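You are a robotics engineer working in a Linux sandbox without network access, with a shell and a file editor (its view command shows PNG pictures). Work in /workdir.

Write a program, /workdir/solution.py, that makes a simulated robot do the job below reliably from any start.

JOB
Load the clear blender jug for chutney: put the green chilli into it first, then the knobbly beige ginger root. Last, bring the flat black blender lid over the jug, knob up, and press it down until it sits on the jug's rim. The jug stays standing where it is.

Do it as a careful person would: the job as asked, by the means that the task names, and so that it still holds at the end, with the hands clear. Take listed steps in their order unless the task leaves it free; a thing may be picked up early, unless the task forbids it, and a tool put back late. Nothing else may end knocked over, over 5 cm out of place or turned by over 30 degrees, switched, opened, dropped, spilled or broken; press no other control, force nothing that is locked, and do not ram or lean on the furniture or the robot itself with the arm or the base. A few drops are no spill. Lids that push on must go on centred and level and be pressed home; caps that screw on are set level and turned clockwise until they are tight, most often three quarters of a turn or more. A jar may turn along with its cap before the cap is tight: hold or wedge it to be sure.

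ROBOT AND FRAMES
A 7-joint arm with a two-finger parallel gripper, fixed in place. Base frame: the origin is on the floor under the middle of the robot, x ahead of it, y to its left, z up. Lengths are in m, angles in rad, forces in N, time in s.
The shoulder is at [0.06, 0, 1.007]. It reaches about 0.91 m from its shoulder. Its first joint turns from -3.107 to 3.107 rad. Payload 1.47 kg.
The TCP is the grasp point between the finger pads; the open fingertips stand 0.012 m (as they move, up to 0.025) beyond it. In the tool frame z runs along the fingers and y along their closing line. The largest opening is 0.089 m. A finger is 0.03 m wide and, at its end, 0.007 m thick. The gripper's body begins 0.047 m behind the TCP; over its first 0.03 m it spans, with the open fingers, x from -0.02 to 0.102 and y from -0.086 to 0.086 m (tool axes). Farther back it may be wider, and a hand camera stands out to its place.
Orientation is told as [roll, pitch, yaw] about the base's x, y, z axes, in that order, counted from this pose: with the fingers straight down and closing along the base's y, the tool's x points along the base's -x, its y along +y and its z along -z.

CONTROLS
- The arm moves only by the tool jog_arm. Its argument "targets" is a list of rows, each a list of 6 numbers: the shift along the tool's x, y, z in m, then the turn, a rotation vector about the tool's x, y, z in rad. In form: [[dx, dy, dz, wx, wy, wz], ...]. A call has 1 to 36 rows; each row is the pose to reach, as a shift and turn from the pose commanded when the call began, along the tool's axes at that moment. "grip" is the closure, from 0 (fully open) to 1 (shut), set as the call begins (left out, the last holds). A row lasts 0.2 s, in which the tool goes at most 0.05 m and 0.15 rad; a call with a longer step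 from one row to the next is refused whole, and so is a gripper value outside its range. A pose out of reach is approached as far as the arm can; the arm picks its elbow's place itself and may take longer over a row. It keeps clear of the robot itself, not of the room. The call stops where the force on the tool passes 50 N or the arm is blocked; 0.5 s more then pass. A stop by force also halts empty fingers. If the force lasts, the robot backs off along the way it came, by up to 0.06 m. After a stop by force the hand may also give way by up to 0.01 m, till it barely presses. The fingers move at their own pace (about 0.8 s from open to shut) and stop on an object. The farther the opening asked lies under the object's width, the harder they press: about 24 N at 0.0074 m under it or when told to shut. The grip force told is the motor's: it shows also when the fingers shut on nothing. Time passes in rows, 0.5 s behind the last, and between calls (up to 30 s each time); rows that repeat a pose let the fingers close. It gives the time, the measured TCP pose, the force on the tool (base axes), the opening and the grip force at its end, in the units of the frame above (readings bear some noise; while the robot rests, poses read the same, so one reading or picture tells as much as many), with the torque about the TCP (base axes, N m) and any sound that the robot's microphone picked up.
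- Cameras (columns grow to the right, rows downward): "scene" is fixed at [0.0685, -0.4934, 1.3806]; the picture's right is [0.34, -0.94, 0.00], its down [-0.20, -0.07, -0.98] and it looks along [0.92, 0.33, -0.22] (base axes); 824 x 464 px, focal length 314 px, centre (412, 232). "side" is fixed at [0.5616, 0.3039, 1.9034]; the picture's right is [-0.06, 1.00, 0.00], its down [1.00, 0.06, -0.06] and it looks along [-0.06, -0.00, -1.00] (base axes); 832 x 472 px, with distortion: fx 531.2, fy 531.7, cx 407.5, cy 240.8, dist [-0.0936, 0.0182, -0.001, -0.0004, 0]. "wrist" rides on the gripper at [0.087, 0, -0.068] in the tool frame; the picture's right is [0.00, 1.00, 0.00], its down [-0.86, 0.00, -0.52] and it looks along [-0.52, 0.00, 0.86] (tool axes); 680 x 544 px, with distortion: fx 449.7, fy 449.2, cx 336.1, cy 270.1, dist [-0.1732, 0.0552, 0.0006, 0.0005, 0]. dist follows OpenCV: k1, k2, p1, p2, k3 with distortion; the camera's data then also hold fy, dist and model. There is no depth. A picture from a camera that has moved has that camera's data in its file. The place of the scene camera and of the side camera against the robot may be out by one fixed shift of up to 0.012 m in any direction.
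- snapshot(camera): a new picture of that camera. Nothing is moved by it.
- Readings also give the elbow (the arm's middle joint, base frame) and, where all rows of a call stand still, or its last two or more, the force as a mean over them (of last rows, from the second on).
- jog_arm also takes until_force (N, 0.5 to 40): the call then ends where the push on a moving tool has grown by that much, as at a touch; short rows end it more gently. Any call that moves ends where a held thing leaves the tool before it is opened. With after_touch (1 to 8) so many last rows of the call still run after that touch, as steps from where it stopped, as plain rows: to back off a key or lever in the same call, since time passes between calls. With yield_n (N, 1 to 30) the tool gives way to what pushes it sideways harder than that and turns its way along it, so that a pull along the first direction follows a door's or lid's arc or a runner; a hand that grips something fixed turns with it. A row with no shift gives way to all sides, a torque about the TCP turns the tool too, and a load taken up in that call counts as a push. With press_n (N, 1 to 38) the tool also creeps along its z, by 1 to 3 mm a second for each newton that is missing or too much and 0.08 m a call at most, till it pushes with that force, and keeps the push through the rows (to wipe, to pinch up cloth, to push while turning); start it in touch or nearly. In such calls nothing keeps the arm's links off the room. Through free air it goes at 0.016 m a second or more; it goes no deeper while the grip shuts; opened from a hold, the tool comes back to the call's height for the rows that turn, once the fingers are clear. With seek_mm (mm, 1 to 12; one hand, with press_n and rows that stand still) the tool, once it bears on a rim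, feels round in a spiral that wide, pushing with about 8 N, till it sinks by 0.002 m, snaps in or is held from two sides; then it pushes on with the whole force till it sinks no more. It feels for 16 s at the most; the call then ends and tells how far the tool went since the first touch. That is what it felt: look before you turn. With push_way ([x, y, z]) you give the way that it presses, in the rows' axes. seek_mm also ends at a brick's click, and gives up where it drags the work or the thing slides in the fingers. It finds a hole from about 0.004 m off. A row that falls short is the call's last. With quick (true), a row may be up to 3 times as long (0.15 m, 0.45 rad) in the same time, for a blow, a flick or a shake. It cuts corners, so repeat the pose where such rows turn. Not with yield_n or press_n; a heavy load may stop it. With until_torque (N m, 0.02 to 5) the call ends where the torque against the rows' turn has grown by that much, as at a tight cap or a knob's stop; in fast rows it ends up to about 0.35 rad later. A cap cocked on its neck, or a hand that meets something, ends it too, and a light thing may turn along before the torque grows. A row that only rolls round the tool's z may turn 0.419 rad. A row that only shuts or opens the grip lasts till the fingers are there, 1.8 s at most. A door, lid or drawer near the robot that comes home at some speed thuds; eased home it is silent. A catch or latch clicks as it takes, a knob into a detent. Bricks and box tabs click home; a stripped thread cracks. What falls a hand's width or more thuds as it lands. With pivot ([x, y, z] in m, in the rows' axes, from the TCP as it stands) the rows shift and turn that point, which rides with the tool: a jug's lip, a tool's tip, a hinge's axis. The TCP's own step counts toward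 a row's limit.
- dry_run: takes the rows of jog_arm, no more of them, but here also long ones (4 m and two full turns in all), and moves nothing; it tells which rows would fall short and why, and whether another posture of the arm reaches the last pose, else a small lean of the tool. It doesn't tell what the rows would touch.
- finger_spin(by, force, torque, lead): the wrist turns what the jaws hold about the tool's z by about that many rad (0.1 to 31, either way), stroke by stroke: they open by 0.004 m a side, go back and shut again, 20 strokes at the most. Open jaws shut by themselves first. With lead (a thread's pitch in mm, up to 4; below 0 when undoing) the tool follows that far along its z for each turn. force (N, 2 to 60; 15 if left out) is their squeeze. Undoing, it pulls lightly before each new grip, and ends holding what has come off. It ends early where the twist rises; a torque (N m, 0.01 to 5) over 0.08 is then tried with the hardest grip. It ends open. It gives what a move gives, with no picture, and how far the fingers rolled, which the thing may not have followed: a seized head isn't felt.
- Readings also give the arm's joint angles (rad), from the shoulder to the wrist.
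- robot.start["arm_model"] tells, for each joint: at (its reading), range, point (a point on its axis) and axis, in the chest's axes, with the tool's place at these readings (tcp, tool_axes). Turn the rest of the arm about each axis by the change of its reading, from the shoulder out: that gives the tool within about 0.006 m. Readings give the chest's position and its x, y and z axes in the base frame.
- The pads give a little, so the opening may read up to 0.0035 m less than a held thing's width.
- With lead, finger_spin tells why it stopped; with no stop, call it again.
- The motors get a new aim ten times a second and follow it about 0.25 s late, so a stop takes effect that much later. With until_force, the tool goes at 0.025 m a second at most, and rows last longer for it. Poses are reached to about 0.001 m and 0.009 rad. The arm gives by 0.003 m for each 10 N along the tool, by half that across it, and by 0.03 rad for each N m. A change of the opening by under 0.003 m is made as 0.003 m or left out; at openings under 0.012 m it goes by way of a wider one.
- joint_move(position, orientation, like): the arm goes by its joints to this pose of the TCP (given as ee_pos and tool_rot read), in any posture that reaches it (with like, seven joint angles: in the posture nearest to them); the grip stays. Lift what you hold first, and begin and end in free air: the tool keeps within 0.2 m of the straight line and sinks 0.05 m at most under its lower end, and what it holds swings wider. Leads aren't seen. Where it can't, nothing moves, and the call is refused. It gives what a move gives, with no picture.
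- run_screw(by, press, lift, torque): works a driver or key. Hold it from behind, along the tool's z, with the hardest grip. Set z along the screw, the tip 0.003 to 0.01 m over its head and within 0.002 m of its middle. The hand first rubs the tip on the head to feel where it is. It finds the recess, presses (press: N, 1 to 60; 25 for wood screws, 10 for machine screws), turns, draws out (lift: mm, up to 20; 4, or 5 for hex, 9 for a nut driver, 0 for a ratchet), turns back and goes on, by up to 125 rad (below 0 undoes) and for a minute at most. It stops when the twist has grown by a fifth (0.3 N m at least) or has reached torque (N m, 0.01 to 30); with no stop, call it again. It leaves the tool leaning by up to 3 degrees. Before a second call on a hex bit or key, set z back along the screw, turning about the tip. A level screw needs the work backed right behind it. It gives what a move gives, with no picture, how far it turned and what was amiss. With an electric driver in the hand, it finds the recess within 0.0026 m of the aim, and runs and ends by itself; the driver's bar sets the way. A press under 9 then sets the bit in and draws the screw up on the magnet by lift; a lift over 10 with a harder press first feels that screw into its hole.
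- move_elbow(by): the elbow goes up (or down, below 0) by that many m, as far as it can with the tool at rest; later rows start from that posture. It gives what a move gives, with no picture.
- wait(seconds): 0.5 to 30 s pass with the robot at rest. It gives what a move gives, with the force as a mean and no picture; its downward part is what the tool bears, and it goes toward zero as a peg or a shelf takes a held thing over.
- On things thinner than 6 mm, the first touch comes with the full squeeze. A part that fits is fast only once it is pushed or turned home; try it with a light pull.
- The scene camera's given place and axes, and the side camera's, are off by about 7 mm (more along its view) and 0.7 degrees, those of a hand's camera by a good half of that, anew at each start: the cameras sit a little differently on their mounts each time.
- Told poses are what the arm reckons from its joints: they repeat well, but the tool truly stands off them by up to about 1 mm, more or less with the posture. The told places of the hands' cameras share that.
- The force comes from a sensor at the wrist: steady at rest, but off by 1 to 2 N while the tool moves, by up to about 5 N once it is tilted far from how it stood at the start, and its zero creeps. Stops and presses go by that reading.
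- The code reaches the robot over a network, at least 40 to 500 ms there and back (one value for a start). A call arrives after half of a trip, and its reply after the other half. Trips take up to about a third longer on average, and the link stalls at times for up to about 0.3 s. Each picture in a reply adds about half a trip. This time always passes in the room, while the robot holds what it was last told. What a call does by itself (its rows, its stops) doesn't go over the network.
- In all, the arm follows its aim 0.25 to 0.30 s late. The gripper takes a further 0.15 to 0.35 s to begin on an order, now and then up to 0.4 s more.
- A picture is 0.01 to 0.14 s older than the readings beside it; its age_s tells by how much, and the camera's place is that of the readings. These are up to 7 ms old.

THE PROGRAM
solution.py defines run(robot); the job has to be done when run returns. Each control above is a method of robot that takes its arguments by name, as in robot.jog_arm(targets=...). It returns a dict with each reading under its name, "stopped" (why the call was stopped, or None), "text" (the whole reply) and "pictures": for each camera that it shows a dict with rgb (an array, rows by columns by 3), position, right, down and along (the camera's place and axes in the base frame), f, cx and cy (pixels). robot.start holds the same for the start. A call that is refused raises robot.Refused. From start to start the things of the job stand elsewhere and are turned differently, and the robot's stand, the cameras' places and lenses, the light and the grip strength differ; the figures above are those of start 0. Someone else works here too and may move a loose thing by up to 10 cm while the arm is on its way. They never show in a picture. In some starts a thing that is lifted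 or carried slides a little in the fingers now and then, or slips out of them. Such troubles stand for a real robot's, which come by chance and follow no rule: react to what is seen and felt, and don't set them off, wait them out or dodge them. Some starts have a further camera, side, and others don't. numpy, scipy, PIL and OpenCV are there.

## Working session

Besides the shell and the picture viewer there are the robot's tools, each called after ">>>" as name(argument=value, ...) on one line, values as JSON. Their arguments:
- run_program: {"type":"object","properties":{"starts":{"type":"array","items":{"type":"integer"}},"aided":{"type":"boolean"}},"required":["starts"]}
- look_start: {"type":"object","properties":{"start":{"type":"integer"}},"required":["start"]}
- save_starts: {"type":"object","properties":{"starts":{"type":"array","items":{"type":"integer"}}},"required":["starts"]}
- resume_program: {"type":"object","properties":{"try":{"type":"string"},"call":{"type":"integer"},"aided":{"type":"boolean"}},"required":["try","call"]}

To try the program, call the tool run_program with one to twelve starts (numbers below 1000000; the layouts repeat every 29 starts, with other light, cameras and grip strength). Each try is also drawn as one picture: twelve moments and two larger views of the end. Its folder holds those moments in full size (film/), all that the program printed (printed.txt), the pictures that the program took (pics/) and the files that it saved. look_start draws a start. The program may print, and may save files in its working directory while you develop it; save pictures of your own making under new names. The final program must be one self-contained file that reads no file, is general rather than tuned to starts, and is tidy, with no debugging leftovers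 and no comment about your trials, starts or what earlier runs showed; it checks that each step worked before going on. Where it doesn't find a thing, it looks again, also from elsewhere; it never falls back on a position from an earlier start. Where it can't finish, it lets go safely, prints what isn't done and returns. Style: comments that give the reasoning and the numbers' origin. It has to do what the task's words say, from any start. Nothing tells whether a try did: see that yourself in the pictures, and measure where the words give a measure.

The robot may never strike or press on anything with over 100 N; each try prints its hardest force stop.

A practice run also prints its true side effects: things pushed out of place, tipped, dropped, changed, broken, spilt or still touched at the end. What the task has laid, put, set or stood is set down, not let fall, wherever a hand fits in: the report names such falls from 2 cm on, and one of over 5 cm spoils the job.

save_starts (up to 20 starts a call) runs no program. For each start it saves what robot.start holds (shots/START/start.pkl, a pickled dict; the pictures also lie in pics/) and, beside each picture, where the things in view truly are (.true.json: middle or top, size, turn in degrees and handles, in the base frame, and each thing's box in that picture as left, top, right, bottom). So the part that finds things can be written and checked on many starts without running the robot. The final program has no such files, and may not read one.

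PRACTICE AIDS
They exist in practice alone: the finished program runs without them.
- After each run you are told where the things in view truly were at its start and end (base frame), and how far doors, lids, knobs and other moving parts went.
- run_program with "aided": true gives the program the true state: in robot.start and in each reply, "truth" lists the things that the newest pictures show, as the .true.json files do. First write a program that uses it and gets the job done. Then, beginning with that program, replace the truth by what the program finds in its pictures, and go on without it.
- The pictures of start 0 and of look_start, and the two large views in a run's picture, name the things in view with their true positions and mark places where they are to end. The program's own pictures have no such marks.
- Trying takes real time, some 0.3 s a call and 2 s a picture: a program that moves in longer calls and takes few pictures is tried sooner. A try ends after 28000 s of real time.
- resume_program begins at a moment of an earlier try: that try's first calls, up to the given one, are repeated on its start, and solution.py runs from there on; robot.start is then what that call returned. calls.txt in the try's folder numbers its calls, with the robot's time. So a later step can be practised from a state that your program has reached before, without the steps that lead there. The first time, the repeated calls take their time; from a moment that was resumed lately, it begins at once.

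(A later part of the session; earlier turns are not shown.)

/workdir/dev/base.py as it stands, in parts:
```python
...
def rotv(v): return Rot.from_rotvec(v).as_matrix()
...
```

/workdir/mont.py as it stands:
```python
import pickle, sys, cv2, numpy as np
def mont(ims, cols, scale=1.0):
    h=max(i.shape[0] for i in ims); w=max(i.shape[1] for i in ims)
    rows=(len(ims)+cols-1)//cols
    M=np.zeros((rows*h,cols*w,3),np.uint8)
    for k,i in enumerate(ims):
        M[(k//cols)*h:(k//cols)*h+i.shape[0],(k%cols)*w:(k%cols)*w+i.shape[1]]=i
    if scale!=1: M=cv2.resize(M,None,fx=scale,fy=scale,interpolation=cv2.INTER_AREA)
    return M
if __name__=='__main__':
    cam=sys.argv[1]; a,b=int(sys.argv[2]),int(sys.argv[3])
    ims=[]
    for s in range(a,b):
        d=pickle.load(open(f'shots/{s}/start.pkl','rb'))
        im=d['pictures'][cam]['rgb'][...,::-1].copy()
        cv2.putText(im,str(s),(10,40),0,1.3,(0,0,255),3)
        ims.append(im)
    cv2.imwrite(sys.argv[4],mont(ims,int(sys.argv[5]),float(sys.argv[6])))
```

```bash
cd /workdir; cat > dev/vis.py <<'E'
import numpy as np, cv2, itertools
from scipy.optimize import least_squares
from scipy import ndimage
from base import *

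class View:
    """One picture with its camera; mount = (turn, shift) in camera axes corrects the told place."""
    def __init__(s, pic, tcp=None, tool=None, gap=None):
        s.rgb = np.ascontiguousarray(pic['rgb'])
        s.told_at = np.array(pic['position'], float)
        s.told_axes = Rot.from_matrix(np.column_stack([pic['right'], pic['down'], pic['along']])).as_matrix()
        s.K = np.array([[pic['f'], 0, pic['cx']], [0, pic.get('fy', pic['f']), pic['cy']], [0, 0, 1]], float)
        s.dist = np.array(pic.get('dist', np.zeros(5)), float)
        s.h, s.w = s.rgb.shape[:2]
        s.tcp, s.tool, s.gap = tcp, tool, gap
        s.mount(np.zeros(6))
    def mount(s, m):
        s.axes = s.told_axes @ rotv(m[:3]); s.at = s.told_at + s.told_axes @ m[3:6]
        s.free = s.finger_mask()
    def finger_mask(s):
        m = np.full((s.h, s.w), 255, np.uint8)
        if s.tcp is None: return m > 0
        tip = tip_reach(s.gap)
        for sg in (-1, 1):
            for (z0, z1, t) in ((-0.03, tip, 0.012), (-0.045, tip - 0.045, 0.04)):
                P = np.array([[x, sg * (s.gap / 2 + y), z] for x in (-0.019, 0.019) for y in (-0.004, t + 0.003) for z in (z0, z1 + 0.004)])
                c = (s.tcp + P @ s.tool.T - s.at) @ s.axes
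                uv = c[:, :2] / c[:, 2:] * 0.93 * s.K[0, 0] + s.K[:2, 2]
                cv2.fillConvexPoly(m, cv2.convexHull(uv.astype(np.int32)), 0)
        return m > 0
    def project(s, P):
        c = (np.asarray(P) - s.at) @ s.axes
        z = np.maximum(c[..., 2], 1e-6); x = c[..., 0] / z; y = c[..., 1] / z
        r2 = np.minimum(x * x + y * y, 4.0); k1, k2, p1, p2, k3 = s.dist
        k = 1 + r2 * (k1 + r2 * (k2 + r2 * k3))
        u = s.K[0, 0] * (x * k + 2 * p1 * x * y + p2 * (r2 + 2 * x * x)) + s.K[0, 2]
        v = s.K[1, 1] * (y * k + p1 * (r2 + 2 * y * y) + 2 * p2 * x * y) + s.K[1, 2]
        return np.stack([u, v], -1)
    def normal(s, uv):
        n = cv2.undistortPointsIter(np.asarray(uv, np.float64).reshape(-1, 1, 2), s.K, s.dist, None, None, (3, 30, 1e-6)).reshape(-1, 2)
        return np.c_[n, np.ones(len(n))]
    def on_level(s, uv, z):
        d = s.normal(uv) @ s.axes.T
        return s.at + d * ((z - s.at[2]) / np.minimum(d[:, 2], -1e-6))[:, None]
    def sees(s, uv):
        u = np.rint(np.clip(uv[..., 0], -5, s.w + 5)).astype(int); v = np.rint(np.clip(uv[..., 1], -5, s.h + 5)).astype(int)
        ok = (u >= 2) & (v >= 2) & (u < s.w - 2) & (v < s.h - 2)
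        return ok & s.free[np.clip(v, 0, s.h - 1), np.clip(u, 0, s.w - 1)]
    def plan(s, img, x0, y0, nx, ny, cell, z):
        X, Y = np.meshgrid(x0 + cell * np.arange(nx), y0 + cell * np.arange(ny))
        uv = s.project(np.stack([X, Y, np.full_like(X, z)], -1))
        m = np.clip(uv, -9, 9999).astype(np.float32)
        return cv2.remap(img, m[..., 0], m[..., 1], cv2.INTER_LINEAR, borderMode=cv2.BORDER_REPLICATE), s.sees(uv)

def tip_reach(gap):
    return 0.012 + 0.0130 * (1 - (np.clip(gap, 0, 0.089) / 0.089) ** 2.4)

def calibrate(views, verbose=False):
    sift = cv2.SIFT_create(3000, contrastThreshold=0.015)
    feats = []
    for v in views:
        g = cv2.cvtColor(v.rgb, cv2.COLOR_RGB2GRAY)
        g = (255 * np.sqrt(g / 255.0)).astype(np.uint8)
        kp, d = sift.detectAndCompute(g, v.free.astype(np.uint8))
        feats.append((v.normal([k.pt for k in kp]), d))
    A, B, I, J = [], [], [], []
    for i, j in itertools.combinations(range(len(views)), 2):
        m = [a for a, b in cv2.BFMatcher().knnMatch(feats[i][1], feats[j][1], k=2) if a.distance < 0.8 * b.distance]
        A += [feats[i][0][a.queryIdx] for a in m]; B += [feats[j][0][a.trainIdx] for a in m]; I += [i] * len(m); J += [j] * len(m)
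    A, B, I, J = map(np.array, (A, B, I, J))
    at = np.array([v.told_at for v in views]); ax = np.array([v.told_axes for v in views])
    def meet(m):
        o = at + ax @ m[3:6]; R = ax @ rotv(m[:3])
        a = np.einsum('nij,nj->ni', R[I], A); b = np.einsum('nij,nj->ni', R[J], B)
        n = np.cross(a, b); nn = (n * n).sum(1) + 1e-12; d = o[J] - o[I]
        ta = (np.cross(d, b) * n).sum(1) / nn; tb = (np.cross(d, a) * n).sum(1) / nn
        P = (o[I] + a * ta[:, None] + o[J] + b * tb[:, None]) / 2
        miss = (d * n).sum(1) / np.sqrt(nn)
        pa = o[I] + a * ((m[6] - o[I][:, 2]) / a[:, 2])[:, None]; pb = o[J] + b * ((m[6] - o[J][:, 2]) / b[:, 2])[:, None]
        return P, miss, np.minimum(ta, tb), (pa - pb)[:, :2]
    m = np.zeros(7)
    P, miss, t, _ = meet(m)
    ok = (abs(miss) < 0.015) & (t > 0.15) & (t < 0.9)
    zs = P[ok, 2]
    m[6] = zs[np.argmax([(abs(zs - z) < 0.008).sum() for z in zs])]
    for tol in (0.015, 0.006, 0.003, 0.002):
        P, miss, t, flat = meet(m)
        top = (np.linalg.norm(flat, axis=1) < tol)
        rest = ~top & (abs(miss) < tol) & (t > 0.15) & (t < 1.6)
        def res(x):
            P, miss, t, flat = meet(x)
            return np.r_[flat[top].ravel() / 0.0007, miss[rest] / (0.002 * t[rest]), x[:3] / 0.005, x[3:6] / 0.003]
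        r = least_squares(res, m, loss='soft_l1', x_scale=0.005); m = r.x
    if verbose:
        P, miss, t, flat = meet(m)
        cov = np.linalg.inv(r.jac.T @ r.jac)
        print(len(A), top.sum(), rest.sum(), 'm', np.round(m * 1000, 1), 'sd', np.round(np.sqrt(np.diag(cov)) * 1000, 2), 'rms', np.round(1000 * flat[top].std(), 2))
    return m
E
cat > dev/load.py <<'E'
import pickle,glob,sys
sys.path.insert(0,'/workdir/dev')
from vis import *
def dirs(): return sorted(glob.glob('/workdir/runs/00[6-9]_start*'))
def load(d):
    D=pickle.load(open(d+'/data.pkl','rb'))
    V={s['tag']:View(s['pic'],s['p'],s['R'],s['gap']) for s in D['shots']}
    T=D['T']; j=T['blender jug']; y=np.radians(j['yaw'])
    tr=dict(jug=np.array(j['centre'][:2])-0.025*np.array([np.cos(y),np.sin(y)]),jyaw=y,lid=np.array(T['blender lid']['centre'][:2]),chilli=T['chilli'],ginger=T['ginger root'])
    return V,tr
E
cat > dev/t1.py <<'E'
from load import *
import time
out={}
for d in dirs():
    V,tr=load(d); t=time.time(); print(d[-8:],end=' ')
    out[d]=calibrate([V['s%d'%k] for k in range(7)],True)
    if len(out)<4: print('  all',end=' '); calibrate(list(V.values()),True); print(time.time()-t)
pickle.dump(out,open('/workdir/dev/cal.pkl','wb'))
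E
cd dev; python3 t1.py
```

```text
6_start1 2917 1199 267 m [ -7.8  -4.4   1.8   2.6  -2.7   2.7 800.1] sd [0.22 0.14 0.11 0.08 0.11 0.07 0.08] rms 0.49
  all 9656 3751 742 m [ -5.4  -4.2   2.1   2.5  -1.4   2.2 800.4] sd [0.1  0.08 0.06 0.04 0.05 0.05 0.06] rms 0.47
9.497461557388306
_start13 2698 1169 208 m [  2.8  -1.4  -3.1   6.1   1.4   2.5 798.5] sd [0.26 0.15 0.11 0.08 0.14 0.08 0.08] rms 0.53
  all 8804 3737 667 m [  3.4  -4.2  -4.5   7.9   1.7   2.1 798. ] sd [0.11 0.09 0.07 0.05 0.06 0.06 0.06] rms 0.71
7.879483222961426
_start15 2807 1127 333 m [ 6.400e+00 -6.700e+00 -2.100e+00  4.600e+00 -1.300e+00 -3.000e-01
  8.007e+02] sd [0.23 0.15 0.11 0.09 0.12 0.08 0.08] rms 0.52
  all 10295 4417 895 m [ 6.900e+00 -6.800e+00 -2.200e+00  4.600e+00 -1.000e+00 -4.000e-01
  8.011e+02] sd [0.09 0.07 0.06 0.04 0.04 0.05 0.05] rms 0.5
10.10816502571106
6_start3 3440 1219 357 m [ 1.160e+01 -1.000e-01 -8.200e+00 -4.400e+00 -3.000e-01 -2.800e+00
  8.001e+02] sd [0.21 0.14 0.11 0.08 0.11 0.07 0.08] rms 0.44
_start29 3830 1258 417 m [-8.000e-01  4.000e+00 -4.100e+00  6.400e+00 -2.500e+00  1.700e+00
  8.015e+02] sd [0.19 0.15 0.11 0.09 0.1  0.08 0.09] rms 0.62
_start31 2354 786 299 m [ 2.600e+00 -1.210e+01  8.000e-01  2.000e+00 -2.200e+00  1.500e+00
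  8.002e+02] sd [0.2  0.15 0.12 0.09 0.11 0.09 0.1 ] rms 0.53
_start33 3647 1719 293 m [ -2.3   6.8   4.2  -3.4   2.5   3.2 800.1] sd [0.27 0.14 0.1  0.08 0.14 0.06 0.06] rms 0.56
_start34 2919 652 346 m [-5.800e+00  3.100e+00 -8.000e-01  1.100e+00  1.900e+00  2.200e+00
  8.016e+02] sd [0.29 0.21 0.15 0.12 0.15 0.11 0.12] rms 0.63
_start35 2843 582 347 m [ 4.100e+00  4.000e-01  3.400e+00 -2.200e+00  2.400e+00 -3.600e+00
  8.019e+02] sd [0.27 0.22 0.17 0.12 0.14 0.11 0.11] rms 0.62
_start36 1779 390 197 m [ 2.000e-01  1.800e+00  6.000e-01  6.000e-01 -2.000e-01 -4.200e+00
  8.015e+02] sd [0.35 0.24 0.18 0.14 0.19 0.13 0.15] rms 0.66
_start37 2626 663 319 m [-5.400e+00 -2.900e+00 -2.100e+00 -3.000e-01  5.000e-01 -1.300e+00
  8.002e+02] sd [0.25 0.17 0.14 0.1  0.13 0.1  0.11] rms 0.64
_start38 2681 1358 214 m [  8.   -8.8   5.1   4.6   3.   -5.5 800.9] sd [0.23 0.14 0.1  0.08 0.12 0.07 0.07] rms 0.49
_start39 2228 765 179 m [-6.000e-01 -3.600e+00 -7.300e+00  3.300e+00  1.300e+00  1.600e+00
  8.007e+02] sd [0.26 0.18 0.14 0.1  0.13 0.09 0.1 ] rms 0.46
_start40 3030 1278 357 m [ 2.300e+00 -2.000e-01  8.500e+00 -2.000e+00 -4.000e+00 -2.100e+00
  8.006e+02] sd [0.22 0.14 0.1  0.08 0.11 0.07 0.08] rms 0.47
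_start41 2699 417 372 m [-2.700e+00 -1.400e+00  5.800e+00 -4.000e-01  1.500e+00  2.400e+00
  8.003e+02] sd [0.23 0.2  0.16 0.12 0.13 0.13 0.15] rms 0.65
_start43 2450 1025 212 m [ -7.3   2.1  -2.   -2.4   3.3  -0.9 800.7] sd [0.25 0.17 0.12 0.09 0.13 0.08 0.08] rms 0.56
```

```bash
cd /workdir/dev; cat >> load.py <<'E'
import os
CAL=pickle.load(open('/workdir/dev/cal.pkl','rb'))
np.set_printoptions(suppress=True,linewidth=200)
def loadc(d):
    V,tr=load(d)
    if d not in CAL:
        CAL[d]=calibrate([V['s%d'%k] for k in range(7)]); pickle.dump(CAL,open('/workdir/dev/cal.pkl','wb'))
    for v in V.values(): v.mount(CAL[d])
    return V,tr,CAL[d][6]
E
cat > t2.py <<'E'
from load import *
sys.path.insert(0,'/workdir')
from mont import mont
ims=[];ims2=[]
for d in dirs():
    V,tr,top=loadc(d)
    row=[]
    for n in ('chilli','ginger'):
        c=np.array(tr[n]['centre']); v=V[n]
        im,ok=v.plan(v.rgb,c[0]-0.08,c[1]-0.08,160,160,0.001,c[2]); ims.append(im[...,::-1])
        row.append(np.median(im[77:84,77:84].reshape(-1,3),0))
    v=V['s2']; im,ok=v.plan(v.rgb,0.3,0.35,200,200,0.001,top)
    print(d[-8:],row,'table',np.median(im[ok],0),'floor',np.median(v.rgb[400:450,200:240].reshape(-1,3),0), 'mean',np.round(v.rgb.reshape(-1,3).mean(0)))
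cv2.imwrite('/workdir/v/a.png',mont(ims,8,1.0))
# radial profiles
for name,views,zs,rs in (('lid',['lid0','lid1','s0','s1','s5'],np.arange(0.81,0.845,0.001),np.arange(0.015,0.08,0.0005)),('jug',['jug0','jug1','s1','s2','s5','s4','s6'],np.arange(0.80,1.02,0.002),np.arange(0.015,0.08,0.0005))):
    acc=np.zeros((len(zs),len(rs))); cnt=acc.copy()
    th=np.linspace(0,2*np.pi,72,endpoint=False)
    for d in dirs():
        V,tr,top=loadc(d); c=tr[name]
        for k in views:
            v=V[k]; g=np.log(cv2.GaussianBlur(v.rgb.astype(np.float32).mean(2),(0,0),0.7)+8)
            P=np.stack(np.broadcast_arrays(c[0]+rs[None,:,None]*np.cos(th),c[1]+rs[None,:,None]*np.sin(th),zs[:,None,None]),-1)
            uv=v.project(P); ok=v.sees(uv)
            gx=cv2.Sobel(g,cv2.CV_32F,1,0)/8; gy=cv2.Sobel(g,cv2.CV_32F,0,1)/8
            t=np.roll(uv,-1,2)-np.roll(uv,1,2); t/=np.linalg.norm(t,axis=-1,keepdims=True)+1e-9
            u=np.clip(np.rint(uv[...,0]),0,v.w-1).astype(int); w=np.clip(np.rint(uv[...,1]),0,v.h-1).astype(int)
            gn=abs(gx[w,u]*t[...,1]-gy[w,u]*t[...,0]); gt=abs(gx[w,u]*t[...,0]+gy[w,u]*t[...,1])
            acc+=(((gn-gt)/(np.hypot(gn,gt)+0.01))*ok).sum(2); cnt+=ok.sum(2)
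    S=acc/cnt
    pk=(S==ndimage.maximum_filter(S,(7,7)))
    print(name,sorted([(round(S[i,j],2),round(zs[i],4),round(rs[j],4)) for i,j in zip(*np.nonzero(pk))],reverse=True)[:8].__repr__().replace('np.float64',''))
    ims2.append(cv2.resize(cv2.applyColorMap(np.clip(S[::-1]*500,0,255).astype(np.uint8),cv2.COLORMAP_JET),(520,480),interpolation=cv2.INTER_NEAREST))
cv2.imwrite('/workdir/v/a.png',mont([mont(ims,8,1.0),mont(ims2,2)],1)[:640+480])
E
python3 t2.py
```

```text
6_start1 [array([ 54., 107.,  37.]), array([195., 164., 101.])] table [64. 67. 63.] floor [158. 157. 145.] mean [85. 86. 81.]
_start13 [array([ 52., 101.,  31.]), array([181., 147.,  88.])] table [67. 65. 62.] floor [204. 196. 181.] mean [97. 94. 88.]
_start15 [array([ 59., 120.,  38.]), array([203., 170., 100.])] table [74. 75. 71.] floor [172. 169. 157.] mean [95. 96. 90.]
6_start3 [array([ 55., 119.,  33.]), array([187., 160., 101.])] table [63. 66. 67.] floor [183.5 182.  172. ] mean [89. 91. 89.]
_start29 [array([ 60., 115.,  40.]), array([197., 163., 100.])] table [76. 76. 74.] floor [183. 180. 169.] mean [99. 98. 93.]
_start31 [array([ 68., 124.,  45.]), array([193., 156.,  90.])] table [66. 65. 60.] floor [248. 231. 200.] mean [102.  98.  89.]
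_start33 [array([ 74., 125.,  60.]), array([201., 166., 104.])] table [66. 66. 65.] floor [184. 180. 171.] mean [97. 96. 94.]
_start34 [array([ 77., 128.,  50.]), array([204., 154.,  87.])] table [88. 82. 73.] floor [209. 188. 165.] mean [109. 100.  89.]
_start35 [array([ 69., 135.,  41.]), array([202., 158.,  90.])] table [69. 67. 62.] floor [154.5 148.  137. ] mean [84. 83. 77.]
_start36 [array([ 73., 129.,  57.]), array([137., 114.,  69.])] table [66. 68. 67.] floor [168. 170. 160.] mean [90. 92. 89.]
_start37 [array([ 62., 117.,  44.]), array([176., 147.,  88.])] table [56. 57. 53.] floor [149. 144. 135.] mean [78. 77. 73.]
_start38 [array([ 61., 120.,  45.]), array([188., 157.,  96.])] table [60. 61. 59.] floor [156. 156. 147.] mean [79. 80. 77.]
_start39 [array([ 59., 110.,  44.]), array([209., 179., 112.])] table [62. 64. 61.] floor [156. 153. 144.] mean [85. 86. 82.]
_start40 [array([100., 151.,  65.]), array([244., 186., 107.])] table [81. 73. 66.] floor [224. 201. 176.] mean [114. 104.  92.]
_start41 [array([ 62., 112.,  33.]), array([171., 127.,  71.])] table [70. 64. 56.] floor [209. 182. 160.] mean [99. 88. 79.]
_start43 [array([ 64., 126.,  47.]), array([195., 165., 103.])] table [65. 67. 66.] floor [189. 189. 180.] mean [89. 90. 87.]
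lid [((0.56), (0.822), (0.072)), ((0.49), (0.835), (0.024)), ((-0.08), (0.844), (0.0525)), ((-0.08), (0.819), (0.0405)), ((-0.09), (0.844), (0.042)), ((-0.09), (0.843), (0.049)), ((-0.09), (0.838), (0.0465)), ((-0.09), (0.834), (0.0495))]
jug [((0.71), (0.828), (0.0295)), ((0.53), (0.822), (0.047)), ((0.48), (1.006), (0.0695)), ((0.45), (0.862), (0.059)), ((0.43), (0.8), (0.051)), ((0.42), (0.832), (0.0505)), ((0.4), (0.802), (0.045)), ((0.32), (0.844), (0.0405))]
```

View /workdir/v/a.png

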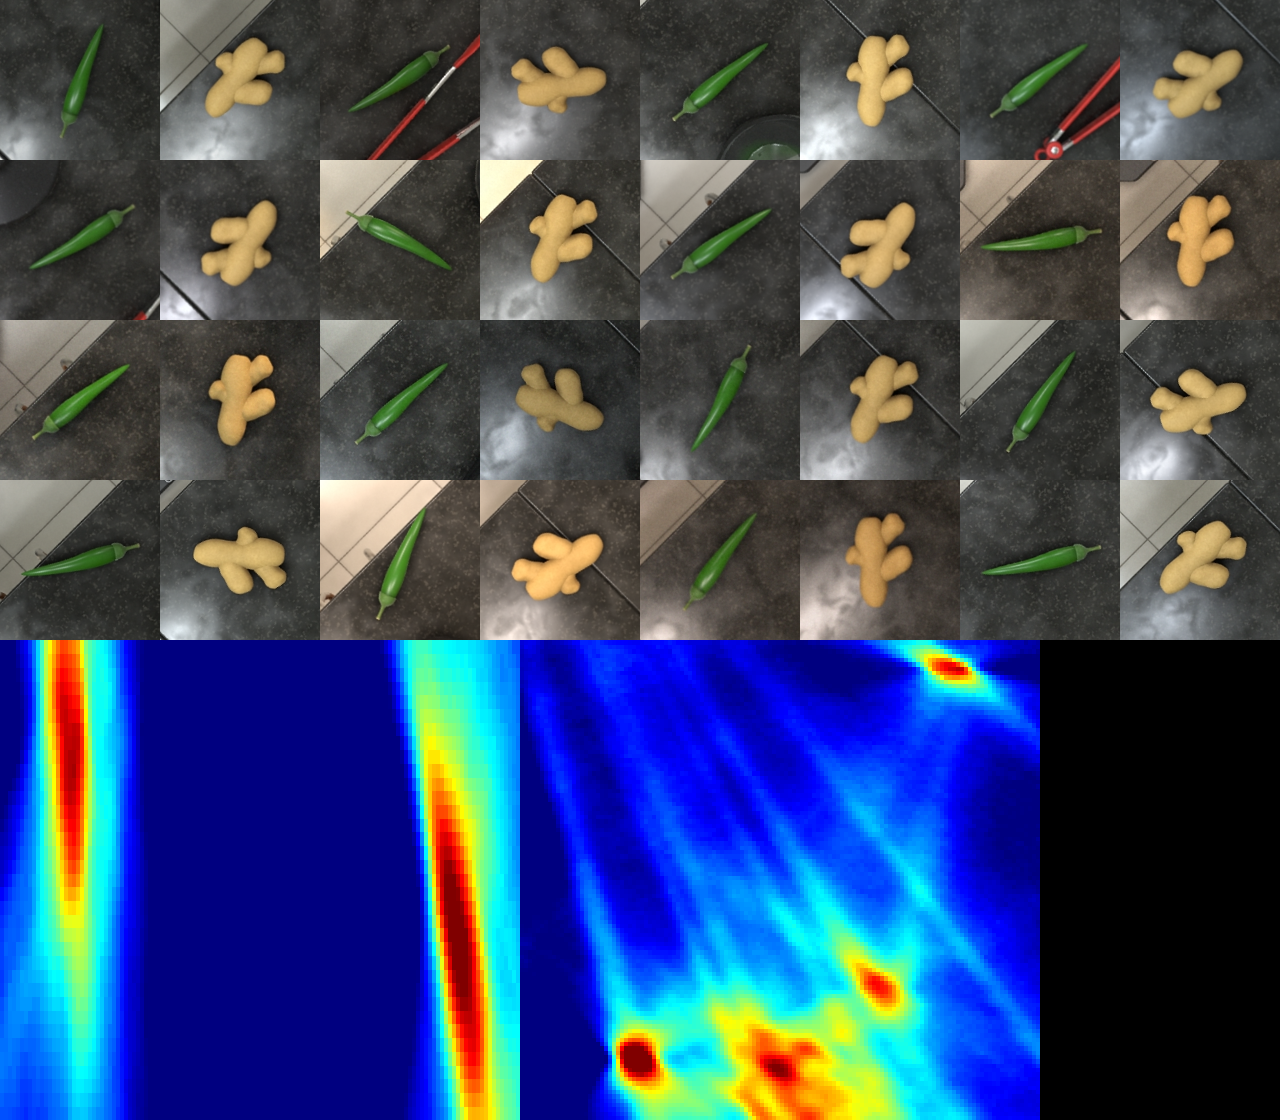

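```bash
cd /workdir/dev; cat >> vis.py <<'E'

# (radius, height over the worktop, weight)
LID_RINGS = ((0.072, 0.0215, 1.0), (0.024, 0.035, 0.7))
JUG_RINGS = ((0.0295, 0.028, 1.0), (0.047, 0.022, 0.7), (0.059, 0.062, 0.5), (0.0695, 0.205, 1.0), (0.0665, 0.205, 0.5))

def logimg(v):
    if not hasattr(v, '_log'):
        v._log = np.log(cv2.GaussianBlur(v.rgb.astype(np.float32).mean(2), (0, 0), 0.7) + 8)
        gx = cv2.Sobel(v._log, cv2.CV_32F, 1, 0) / 8; gy = cv2.Sobel(v._log, cv2.CV_32F, 0, 1) / 8
        n = (gx * gx + gy * gy + 0.012 ** 2)
        v._edge = np.dstack([(gx * gx - gy * gy) / n, 2 * gx * gy / n]) * v.free[..., None]
        v._edge = v._edge.astype(np.float32)
    return v._log

def ring_map(views, rings, top, centre, half, cell=0.0015):
    n = int(2 * (half + 0.075) / cell); x0, y0 = np.asarray(centre[:2]) - n * cell / 2
    total = np.zeros((n, n), np.float32); seen = np.zeros((n, n), np.float32)
    wsum = sum(w for _, _, w in rings)
    for r, z, w in rings:
        k = int(r / cell) + 2; y, x = np.mgrid[-k:k + 1, -k:k + 1].astype(np.float32)
        d = np.hypot(x, y) + 1e-6; ring = np.exp(-0.5 * ((d - r / cell) / 0.6) ** 2); ring *= w / wsum / ring.sum()
        f = np.zeros((3, n, n), np.float32)
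        for v in views:
            g, ok = v.plan(logimg(v), x0, y0, n, n, cell, top + z)
            gx = cv2.Sobel(g, cv2.CV_32F, 1, 0) / 8; gy = cv2.Sobel(g, cv2.CV_32F, 0, 1) / 8
            s = ok / (gx * gx + gy * gy + 0.015 ** 2)
            f += np.array([(gx * gx - gy * gy) * s, 2 * gx * gy * s, ok], np.float32)
        total += cv2.filter2D(f[0], -1, ring * (x * x - y * y) / d ** 2, borderType=cv2.BORDER_CONSTANT) + cv2.filter2D(f[1], -1, ring * 2 * x * y / d ** 2, borderType=cv2.BORDER_CONSTANT)
        seen += cv2.filter2D(f[2], -1, ring, borderType=cv2.BORDER_CONSTANT)
    return total, seen, x0, y0, cell

TH = np.linspace(0, 2 * np.pi, 120, endpoint=False)
CIRCLE = np.c_[np.cos(TH), np.sin(TH), 0 * TH]
def ring_score(views, rings, feet, axes=np.eye(3)):
    feet = np.atleast_2d(feet); total = np.zeros(len(feet)); seen = np.zeros(len(feet))
    wsum = sum(w for _, _, w in rings)
    for v in views:
        logimg(v)
        for r, z, w in rings:
            uv = v.project(feet[:, None] + (r * CIRCLE + [0, 0, z]) @ axes.T)
            t = np.roll(uv, -1, 1) - np.roll(uv, 1, 1); t /= np.linalg.norm(t, axis=-1, keepdims=True) + 1e-9
            m = np.clip(uv, -9, 9999).astype(np.float32)
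            e = cv2.remap(v._edge, m[..., 0], m[..., 1], cv2.INTER_LINEAR)
            total += w / wsum * (e[..., 0] * (t[..., 1] ** 2 - t[..., 0] ** 2) - 2 * e[..., 1] * t[..., 0] * t[..., 1]).mean(1)
            seen += w / wsum * v.sees(uv).mean(1)
    return total, seen

def ring_refine(views, rings, foot):
    g = np.mgrid[-8:9, -8:9, 0:1].reshape(3, -1).T * 0.0004
    s, seen = ring_score(views, rings, foot + g)
    w = np.maximum(s - 0.75 * s.max(), 0) + 1e-12
    return foot + w @ g / w.sum(), s.max(), seen[s.argmax()]

def ring_peaks(views, rings, top, centre, half, n=4):
    total, seen, x0, y0, cell = ring_map(views, rings, top, centre, half)
    S = total / (seen + 0.5); out = []
    for _ in range(n):
        i, j = np.unravel_index(S.argmax(), S.shape)
        f, s, sn = ring_refine(views, rings, np.array([x0 + j * cell, y0 + i * cell, top]))
        out.append((s / (sn + 0.5), s / sn, sn, f)); cv2.circle(S, (int(j), int(i)), 12, -1, -1)
    return sorted(out, key=lambda o: -o[0])
E
cat > t3.py <<'E'
from load import *
import time
for d in dirs():
    V,tr,top=loadc(d); S=[V['s%d'%k] for k in range(7)]
    print(d[-8:],end=' ')
    for name,rings,sets in (('lid',LID_RINGS,(None,['lid0'],['lid1'])),('jug',JUG_RINGS,(None,['jug0'],['jug1']))):
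        for st in sets:
            t=time.time()
            pk=ring_peaks(S,rings,top,[0.45,0.3],0.55) if st is None else ring_peaks([V[k] for k in st],rings,top,tr[name]+[0.02,0.03],0.13)
            print('%s %.2f/%.2f (%4.1f %4.1f)'%(name[0],pk[0][0],pk[1][0],*(1000*(pk[0][3][:2]-tr[name]))),end=' | ')
    print()
E
time python3 t3.py
```

```text
6_start1 l 0.59/0.23 ( 0.5  0.0) | l 0.48/0.15 ( 1.1 -0.3) | l 0.50/0.14 ( 1.5 -0.4) | j 0.68/0.20 (-0.4 -1.1) | j 0.53/0.19 ( 0.3 -0.8) | j 0.52/0.17 ( 0.5 -0.6) | 
_start13 l 0.63/0.28 (-0.8 -0.9) | l 0.50/0.19 (-1.0  0.1) | l 0.52/0.18 (-0.9  0.4) | j 0.68/0.26 (-0.9 -2.3) | j 0.52/0.20 (-0.9 -1.5) | j 0.49/0.17 (-1.5 -1.3) | 
_start15 l 0.60/0.24 ( 0.5 -0.7) | l 0.52/0.17 ( 0.5 -0.5) | l 0.51/0.17 ( 0.9 -0.6) | j 0.68/0.20 (-0.7 -0.7) | j 0.50/0.19 (-0.4 -0.3) | j 0.47/0.18 (-0.1 -0.5) | 
6_start3 l 0.64/0.25 (-1.7 -2.0) | l 0.54/0.19 (-1.8 -1.9) | l 0.52/0.16 (-1.2 -1.9) | j 0.70/0.21 (-0.5 -1.9) | j 0.55/0.22 (-0.1 -1.5) | j 0.51/0.19 (-0.4 -2.0) | 
_start29 l 0.59/0.29 ( 1.3 -0.9) | l 0.52/0.19 ( 1.5 -1.7) | l 0.51/0.19 ( 2.0 -2.0) | j 0.65/0.20 ( 0.5 -0.8) | j 0.53/0.21 ( 1.0 -1.7) | j 0.44/0.18 ( 2.2 -1.3) | 
_start31 l 0.61/0.27 (-0.1 -0.2) | l 0.49/0.18 (-0.6 -0.5) | l 0.50/0.13 ( 0.1 -0.5) | j 0.67/0.20 (-0.7 -0.7) | j 0.53/0.20 (-0.3 -0.7) | j 0.49/0.17 (-0.4 -0.6) | 
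_start33 l 0.61/0.29 ( 0.2  0.4) | l 0.53/0.17 ( 1.2 -0.2) | l 0.50/0.15 ( 1.9 -0.4) | j 0.66/0.22 ( 0.6  0.7) | j 0.52/0.22 ( 1.4  0.4) | j 0.48/0.19 ( 1.5 -0.2) | 
_start34 l 0.58/0.29 ( 0.8 -0.8) | l 0.48/0.18 ( 0.4 -0.0) | l 0.50/0.16 ( 1.0 -0.3) | j 0.66/0.20 ( 0.8  0.0) | j 0.53/0.25 ( 0.3  0.4) | j 0.50/0.16 ( 0.3 -0.0) | 
_start35 l 0.57/0.28 (-0.0  0.2) | l 0.47/0.20 ( 0.7 -0.3) | l 0.47/0.16 ( 0.9 -1.1) | j 0.64/0.18 ( 0.1 -0.6) | j 0.55/0.20 ( 0.7 -1.4) | j 0.51/0.17 ( 0.7 -1.1) | 
_start36 l 0.60/0.30 ( 0.8  0.9) | l 0.49/0.17 ( 0.9  0.4) | l 0.51/0.15 ( 1.1  0.1) | j 0.64/0.18 ( 0.7  0.9) | j 0.50/0.22 ( 1.0  0.4) | j 0.45/0.16 ( 1.0  0.8) | 
_start37 l 0.55/0.31 (-0.3 -0.7) | l 0.49/0.19 ( 0.1 -1.5) | l 0.47/0.15 ( 0.6 -1.4) | j 0.66/0.17 ( 0.2 -1.2) | j 0.52/0.18 ( 1.4 -1.4) | j 0.50/0.16 ( 1.2 -1.0) | 
_start38 l 0.61/0.32 ( 1.0  0.5) | l 0.51/0.16 ( 0.6  0.7) | l 0.53/0.19 ( 0.8  0.1) | j 0.69/0.21 ( 0.0 -0.3) | j 0.52/0.21 ( 0.1 -0.0) | j 0.51/0.17 ( 0.0 -0.2) | 
_start39 l 0.60/0.29 (-0.2  0.6) | l 0.52/0.18 (-0.0  0.6) | l 0.52/0.16 ( 0.2  0.5) | j 0.69/0.20 (-0.5  0.3) | j 0.50/0.20 (-0.3 -0.0) | j 0.48/0.17 (-0.4  0.1) | 
_start40 l 0.60/0.27 ( 0.7  1.9) | l 0.57/0.23 ( 0.4  2.0) | l 0.53/0.22 ( 1.3  1.6) | j 0.69/0.23 (-0.3  2.1) | j 0.53/0.28 (-0.3  2.0) | j 0.53/0.18 (-0.0  2.0) | 
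_start41 l 0.53/0.29 (-0.1  0.5) | l 0.46/0.16 ( 0.2  0.3) | l 0.45/0.16 ( 0.4  0.2) | j 0.64/0.18 (-0.8  0.1) | j 0.52/0.18 (-0.6  0.1) | j 0.49/0.15 (-0.3 -0.0) | 
_start43 l 0.62/0.29 ( 0.9  0.9) | l 0.51/0.17 ( 1.1  0.7) | l 0.51/0.16 ( 1.6  0.6) | j 0.67/0.20 (-0.4  1.7) | j 0.54/0.22 ( 0.3  1.6) | j 0.46/0.17 (-0.0  1.9) | 
real	2m4.738s
user	1m46.469s
sys	0m16.598s
```

```bash
cd /workdir/dev; cat >> vis.py <<'E'

def tube_score(views, line, radius):
    """line: (..., n, 3) centre line; mean edge agreement of both flanks"""
    total = 0; seen = 0
    for v in views:
        logimg(v)
        tan = np.gradient(line, axis=-2)
        side = np.cross(tan, line - v.at); side /= np.linalg.norm(side, axis=-1, keepdims=True) + 1e-12
        for sg in (-1, 1):
            uv = v.project(line + sg * radius * side)
            t = v.project(line + sg * radius * side + 0.1 * tan) - uv; t /= np.linalg.norm(t, axis=-1, keepdims=True) + 1e-9
            m = np.clip(uv, -9, 9999).astype(np.float32)
            e = cv2.remap(v._edge, m[..., 0], m[..., 1], cv2.INTER_LINEAR)
            total = total + (e[..., 0] * (t[..., 1] ** 2 - t[..., 0] ** 2) - 2 * e[..., 1] * t[..., 0] * t[..., 1]).mean(-1)
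            seen = seen + v.sees(uv).mean(-1)
    return total, seen
E
cat > t4.py <<'E'
from load import *
sys.path.insert(0,'/workdir')
from mont import mont
D=[loadc(d) for d in dirs()]
# view of the handle plane
ims=[]
for V,tr,top in D[:8]:
    v=V['s5']; u=np.array([np.cos(tr['jyaw']),np.sin(tr['jyaw'])])
    r,z=np.meshgrid(np.arange(-0.08,0.14,0.0007),np.arange(1.03,0.79,-0.0007))
    P=np.dstack([tr['jug'][0]+r*u[0],tr['jug'][1]+r*u[1],z]); uv=v.project(P).astype(np.float32)
    im=cv2.remap(v.rgb,uv[...,0],uv[...,1],cv2.INTER_CUBIC); im=(255*np.clip(im/150.,0,1)**0.8).astype(np.uint8)[...,::-1].copy()
    for rr in (0.08,0.1,0.12): im[::4,int((rr+0.08)/0.0007)]=(0,255,255)
    for zz in (0.88,0.93,0.98): im[int((1.03-zz)/0.0007),::4]=(0,255,255)
    ims.append(im)
cv2.imwrite('/workdir/v/a.png',mont(ims,4))
E
python3 t4.py
```

```text
(no output)
```

View /workdir/v/a.png

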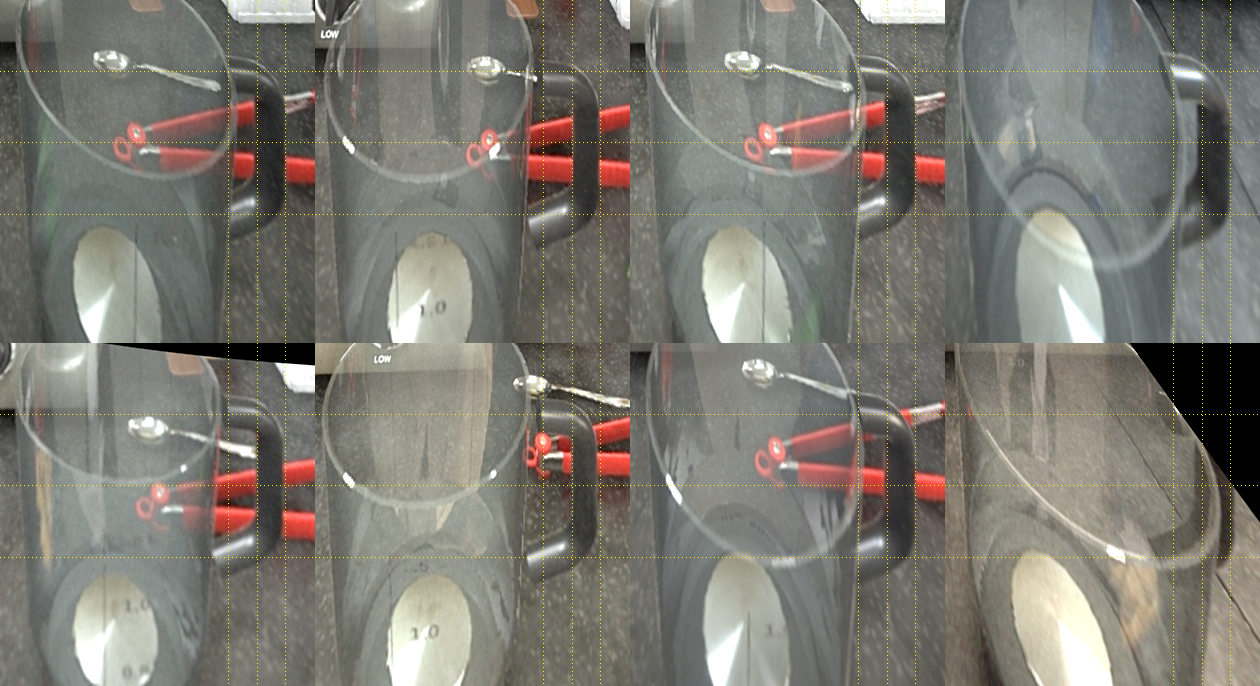

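```bash
cd /workdir/dev; cat >> vis.py <<'E'

HANDLE = np.array([(0.072, 0.177), (0.098, 0.173), (0.109, 0.158), (0.109, 0.100), (0.100, 0.088), (0.072, 0.072)])
def handle_line(foot, angle, n=40):
    s = np.r_[0, np.cumsum(np.linalg.norm(np.diff(HANDLE, axis=0), axis=1))]; t = np.linspace(0, s[-1], n)
    r, z = np.interp(t, s, HANDLE[:, 0]), np.interp(t, s, HANDLE[:, 1])
    a = np.asarray(angle)[..., None]
    return foot + np.stack(np.broadcast_arrays(r * np.cos(a), r * np.sin(a), z), -1)

def colour_mask(v, kind, white):
    c = cv2.GaussianBlur(v.rgb, (0, 0), 0.8).astype(np.float32) / white + 2
    r, g, b = c[..., 0], c[..., 1], c[..., 2]
    if kind == 'chilli':
        m = (g > 1.18 * r) & (g > 1.3 * b) & (g > 22)
    else:
        m = (r > 1.38 * b) & (g > 1.22 * b) & (r > 1.04 * g) & (r < 1.42 * g) & (r > 60)
    return m & v.free

def blobs(v, kind, white, z, cell=0.001):
    m = colour_mask(v, kind, white).astype(np.uint8)
    m = cv2.morphologyEx(m, cv2.MORPH_CLOSE, np.ones((3, 3), np.uint8))
    out = []
    for c in cv2.findContours(m, cv2.RETR_EXTERNAL, cv2.CHAIN_APPROX_NONE)[0]:
        if cv2.contourArea(c) < 60: continue
        uv = c[:, 0].astype(float)
        P = v.on_level(uv, z)[:, :2].astype(np.float32)
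        if np.ptp(P, axis=0).max() > 0.25: continue
        M = cv2.moments(P * 1000); 
        if M['m00'] < 100: continue
        mid = np.array([M['m10'], M['m01']]) / M['m00'] / 1000
        ang = 0.5 * np.arctan2(2 * M['mu11'], M['mu20'] - M['mu02'])
        u = np.array([np.cos(ang), np.sin(ang)]); w = np.array([-u[1], u[0]])
        whole = all(v.sees(uv + d).all() for d in ((3, 3), (-3, 3), (3, -3), (-3, -3)))
        out.append(dict(mid=mid, angle=ang, area=M['m00'] * 1e-6, length=np.ptp(P @ u), width=np.ptp(P @ w), outline=P, whole=whole))
    return out
E
cat > t5.py <<'E'
from load import *
wrap=lambda x:(x+np.pi)%(2*np.pi)-np.pi
stat={'chilli':[], 'ginger':[]}; false={'chilli':[], 'ginger':[]}
for d in dirs():
    V,tr,top=loadc(d); S=[V['s%d'%k] for k in range(7)]
    A=np.radians(np.arange(0,360,2.0)); foot=np.r_[tr['jug'],top]
    s=''
    for vs in (S,[V['jug0']],[V['jug1']],[V['jug0'],V['jug1']]):
        t,sn=tube_score(vs,handle_line(foot,A),0.0085); sc=t/(sn+1); k=sc.argmax()
        s+=' h %5.1f %.2f/%.2f'%(np.degrees(wrap(A[k]-tr['jyaw'])),sc[k],sc[abs(wrap(A-A[k]))>0.35].max())
    px=np.vstack([v.rgb[::4,::4][v.free[::4,::4]] for v in S]).astype(float)+1
    px=px[(px.mean(1)>25)&(px.mean(1)<120)]
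    white=np.median(px/px.mean(1,keepdims=True),0).astype(np.float32)
    print(d[-8:],s,np.round(white,3))
    for n in stat:
        for k,v in V.items():
            for b in blobs(v,n,white,top+(0.009 if n=='chilli' else 0.015)):
                e=b['mid']-tr[n]['centre'][:2]; y=np.radians(tr[n]['yaw'])
                row=[b['area']*1e4,b['length']*1e3,b['width']*1e3,1e3*e@[np.cos(y),np.sin(y)],1e3*e@[-np.sin(y),np.cos(y)],np.degrees(wrap(2*(b['angle']-y))/2)]
                if np.linalg.norm(e)<0.04:
                    if b['whole']: stat[n].append(row)
                elif b['area']>(4e-4 if n=='chilli' else 15e-4) and b['length']<0.14 and b['whole']: false[n].append((d[-7:],k,np.round(row[:3]),np.round(b['mid'],2)))
for n in stat:
    print(n,len(stat[n])); print(np.round(np.percentile(stat[n],[0,3,10,50,90,97,100],axis=0),1)); print(len(false[n]))
    for f in false[n][:12]: print(f)
E
python3 t5.py
```

```text
6_start1  h   1.0 0.41/0.07 h  -5.0 0.22/0.14 h -153.0 0.19/0.18 h   1.0 0.22/0.10 [1.007 1.026 0.964]
_start13  h  -1.0 0.38/0.07 h  -1.0 0.35/0.18 h  -1.0 0.26/0.12 h  -1.0 0.36/0.10 [1.038 1.015 0.945]
_start15  h   1.0 0.41/0.07 h  -1.0 0.25/0.14 h   1.0 0.17/0.12 h   1.0 0.23/0.08 [1.014 1.02  0.964]
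6_start3  h   1.0 0.45/0.10 h   1.0 0.46/0.14 h  -1.0 0.31/0.15 h   1.0 0.36/0.11 [0.979 1.017 1.   ]
_start29  h   1.0 0.40/0.12 h   1.0 0.23/0.20 h  95.0 0.15/0.12 h  -1.0 0.19/0.13 [1.016 1.013 0.968]
_start31  h   1.0 0.41/0.07 h  -1.0 0.26/0.12 h   1.0 0.29/0.10 h   1.0 0.33/0.08 [1.047 1.024 0.926]
_start33  h   1.0 0.45/0.08 h   1.0 0.32/0.14 h   1.0 0.17/0.11 h   1.0 0.29/0.12 [1.018 1.008 0.972]
_start34  h   0.0 0.49/0.07 h   0.0 0.46/0.10 h -80.0 0.35/0.34 h   0.0 0.48/0.07 [1.109 1.007 0.882]
_start35  h   0.0 0.38/0.09 h   0.0 0.26/0.17 h   0.0 0.24/0.12 h   0.0 0.30/0.07 [1.047 1.016 0.935]
_start36  h   1.0 0.39/0.08 h   1.0 0.19/0.14 h   1.0 0.28/0.11 h   1.0 0.28/0.09 [0.991 1.021 0.985]
_start37  h   1.0 0.36/0.08 h   1.0 0.25/0.17 h   1.0 0.17/0.13 h   1.0 0.25/0.12 [1.023 1.013 0.961]
_start38  h   1.0 0.41/0.07 h   1.0 0.19/0.14 h   1.0 0.33/0.12 h   1.0 0.31/0.10 [1.006 1.022 0.971]
_start39  h   1.0 0.39/0.06 h  -7.0 0.20/0.15 h   1.0 0.27/0.14 h   1.0 0.27/0.10 [1.004 1.025 0.97 ]
_start40  h   0.0 0.53/0.10 h   0.0 0.28/0.12 h   0.0 0.30/0.16 h   0.0 0.36/0.08 [1.114 1.004 0.882]
_start41  h   1.0 0.38/0.12 h   1.0 0.21/0.17 h   1.0 0.23/0.15 h   1.0 0.26/0.12 [1.119 1.    0.88 ]
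_start43  h   0.0 0.48/0.11 h   0.0 0.30/0.06 h   0.0 0.30/0.17 h   0.0 0.37/0.04 [1.    1.019 0.98 ]
chilli 104
[[  9.4  59.3  16.2  -2.8  -2.4  -2.4]
 [ 11.2 102.8  17.4  -2.   -1.8  -1.7]
 [ 13.7 106.4  19.3  -0.9  -1.2  -1.3]
 [ 15.3 111.7  21.1   0.7   0.1  -0.7]
 [ 16.8 116.2  23.4   3.7   1.8  -0.3]
 [ 17.4 116.9  25.    4.9   2.3   0. ]
 [ 17.9 117.9  27.   17.5   3.3   0.1]]
1
('start15', 's2', array([ 4., 69., 14.]), array([0.6 , 0.26]))
ginger 71
[[ 23.8  84.8  37.7   1.8  -2.8 -22.1]
 [ 35.4  93.8  65.2   2.4  -2.3   2.4]
 [ 36.1  94.7  66.1   2.9  -1.8   4.3]
 [ 38.3  96.6  68.    4.5  -0.6   8.6]
 [ 41.3  99.8  69.6   6.1   1.1  10.6]
 [ 44.1 103.1  70.5   7.3   1.6  11.3]
 [ 47.2 108.2  71.3  16.2  10.9  11.8]]
13
('_start3', 's5', array([21., 61., 51.]), array([0.8 , 0.49]))
('_start3', 's5', array([ 41., 116., 100.]), array([0.85, 0.42]))
('_start3', 's6', array([20., 82., 62.]), array([0.79, 0.5 ]))
('start33', 's2', array([29., 82., 60.]), array([0.86, 0.42]))
('start33', 's2', array([23., 71., 52.]), array([0.8 , 0.48]))
('start33', 's5', array([20., 66., 51.]), array([0.81, 0.49]))
('start33', 's5', array([41., 96., 80.]), array([0.85, 0.42]))
('start34', 's1', array([28., 76., 79.]), array([0.75, 0.53]))
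('start35', 's2', array([26., 81., 71.]), array([0.85, 0.42]))
('start35', 's5', array([18., 62., 54.]), array([0.81, 0.49]))
('start35', 's5', array([38., 93., 67.]), array([0.85, 0.42]))
('start39', 's2', array([26., 72., 70.]), array([0.85, 0.42]))
```

```bash
cd /workdir/dev; cat >> vis.py <<'E'

def bare_map(views, top, x0, y0, n, cell=0.0015):
    fine = []
    for v in views:
        g, ok = v.plan(logimg(v), x0, y0, n, n, cell, top)
        h = cv2.GaussianBlur(g, (0, 0), 0.7) - cv2.GaussianBlur(g, (0, 0), 3.0)
        h = h / np.sqrt(cv2.GaussianBlur(h * h, (0, 0), 4.0) + 0.004 ** 2)
        fine.append((h * ok, ok))
    best = np.zeros((n, n), np.float32)
    for (a, oa), (b, ob) in itertools.combinations(fine, 2):
        best = np.maximum(best, cv2.GaussianBlur(a * b, (0, 0), 7.0))
    return best
E
cat > t6.py <<'E'
from load import *
sys.path.insert(0,'/workdir')
from mont import mont
ims=[]
for d in [x for x in dirs() if x.endswith(('t13','t36','t41','t35','t29','t34'))]:
    V,tr,top=loadc(d); S=[V['s%d'%k] for k in range(7)]
    n=640; b=bare_map(S,top,0.0,-0.1,n)
    acc=[];
    for v in S[:4]:
        im,ok=v.plan(v.rgb,0,-0.1,n,n,0.0015,top); acc.append(np.where(ok[...,None],im,np.nan))
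    im=np.nan_to_num(np.nanmedian(acc,0)).astype(np.uint8)[...,::-1]
    ims+= [im, cv2.applyColorMap(np.clip(b*300,0,255).astype(np.uint8),cv2.COLORMAP_JET)]
cv2.imwrite('/workdir/v/a.png',mont(ims,4,0.65))
E
python3 t6.py 2>/dev/null
```

```text
(no output)
```

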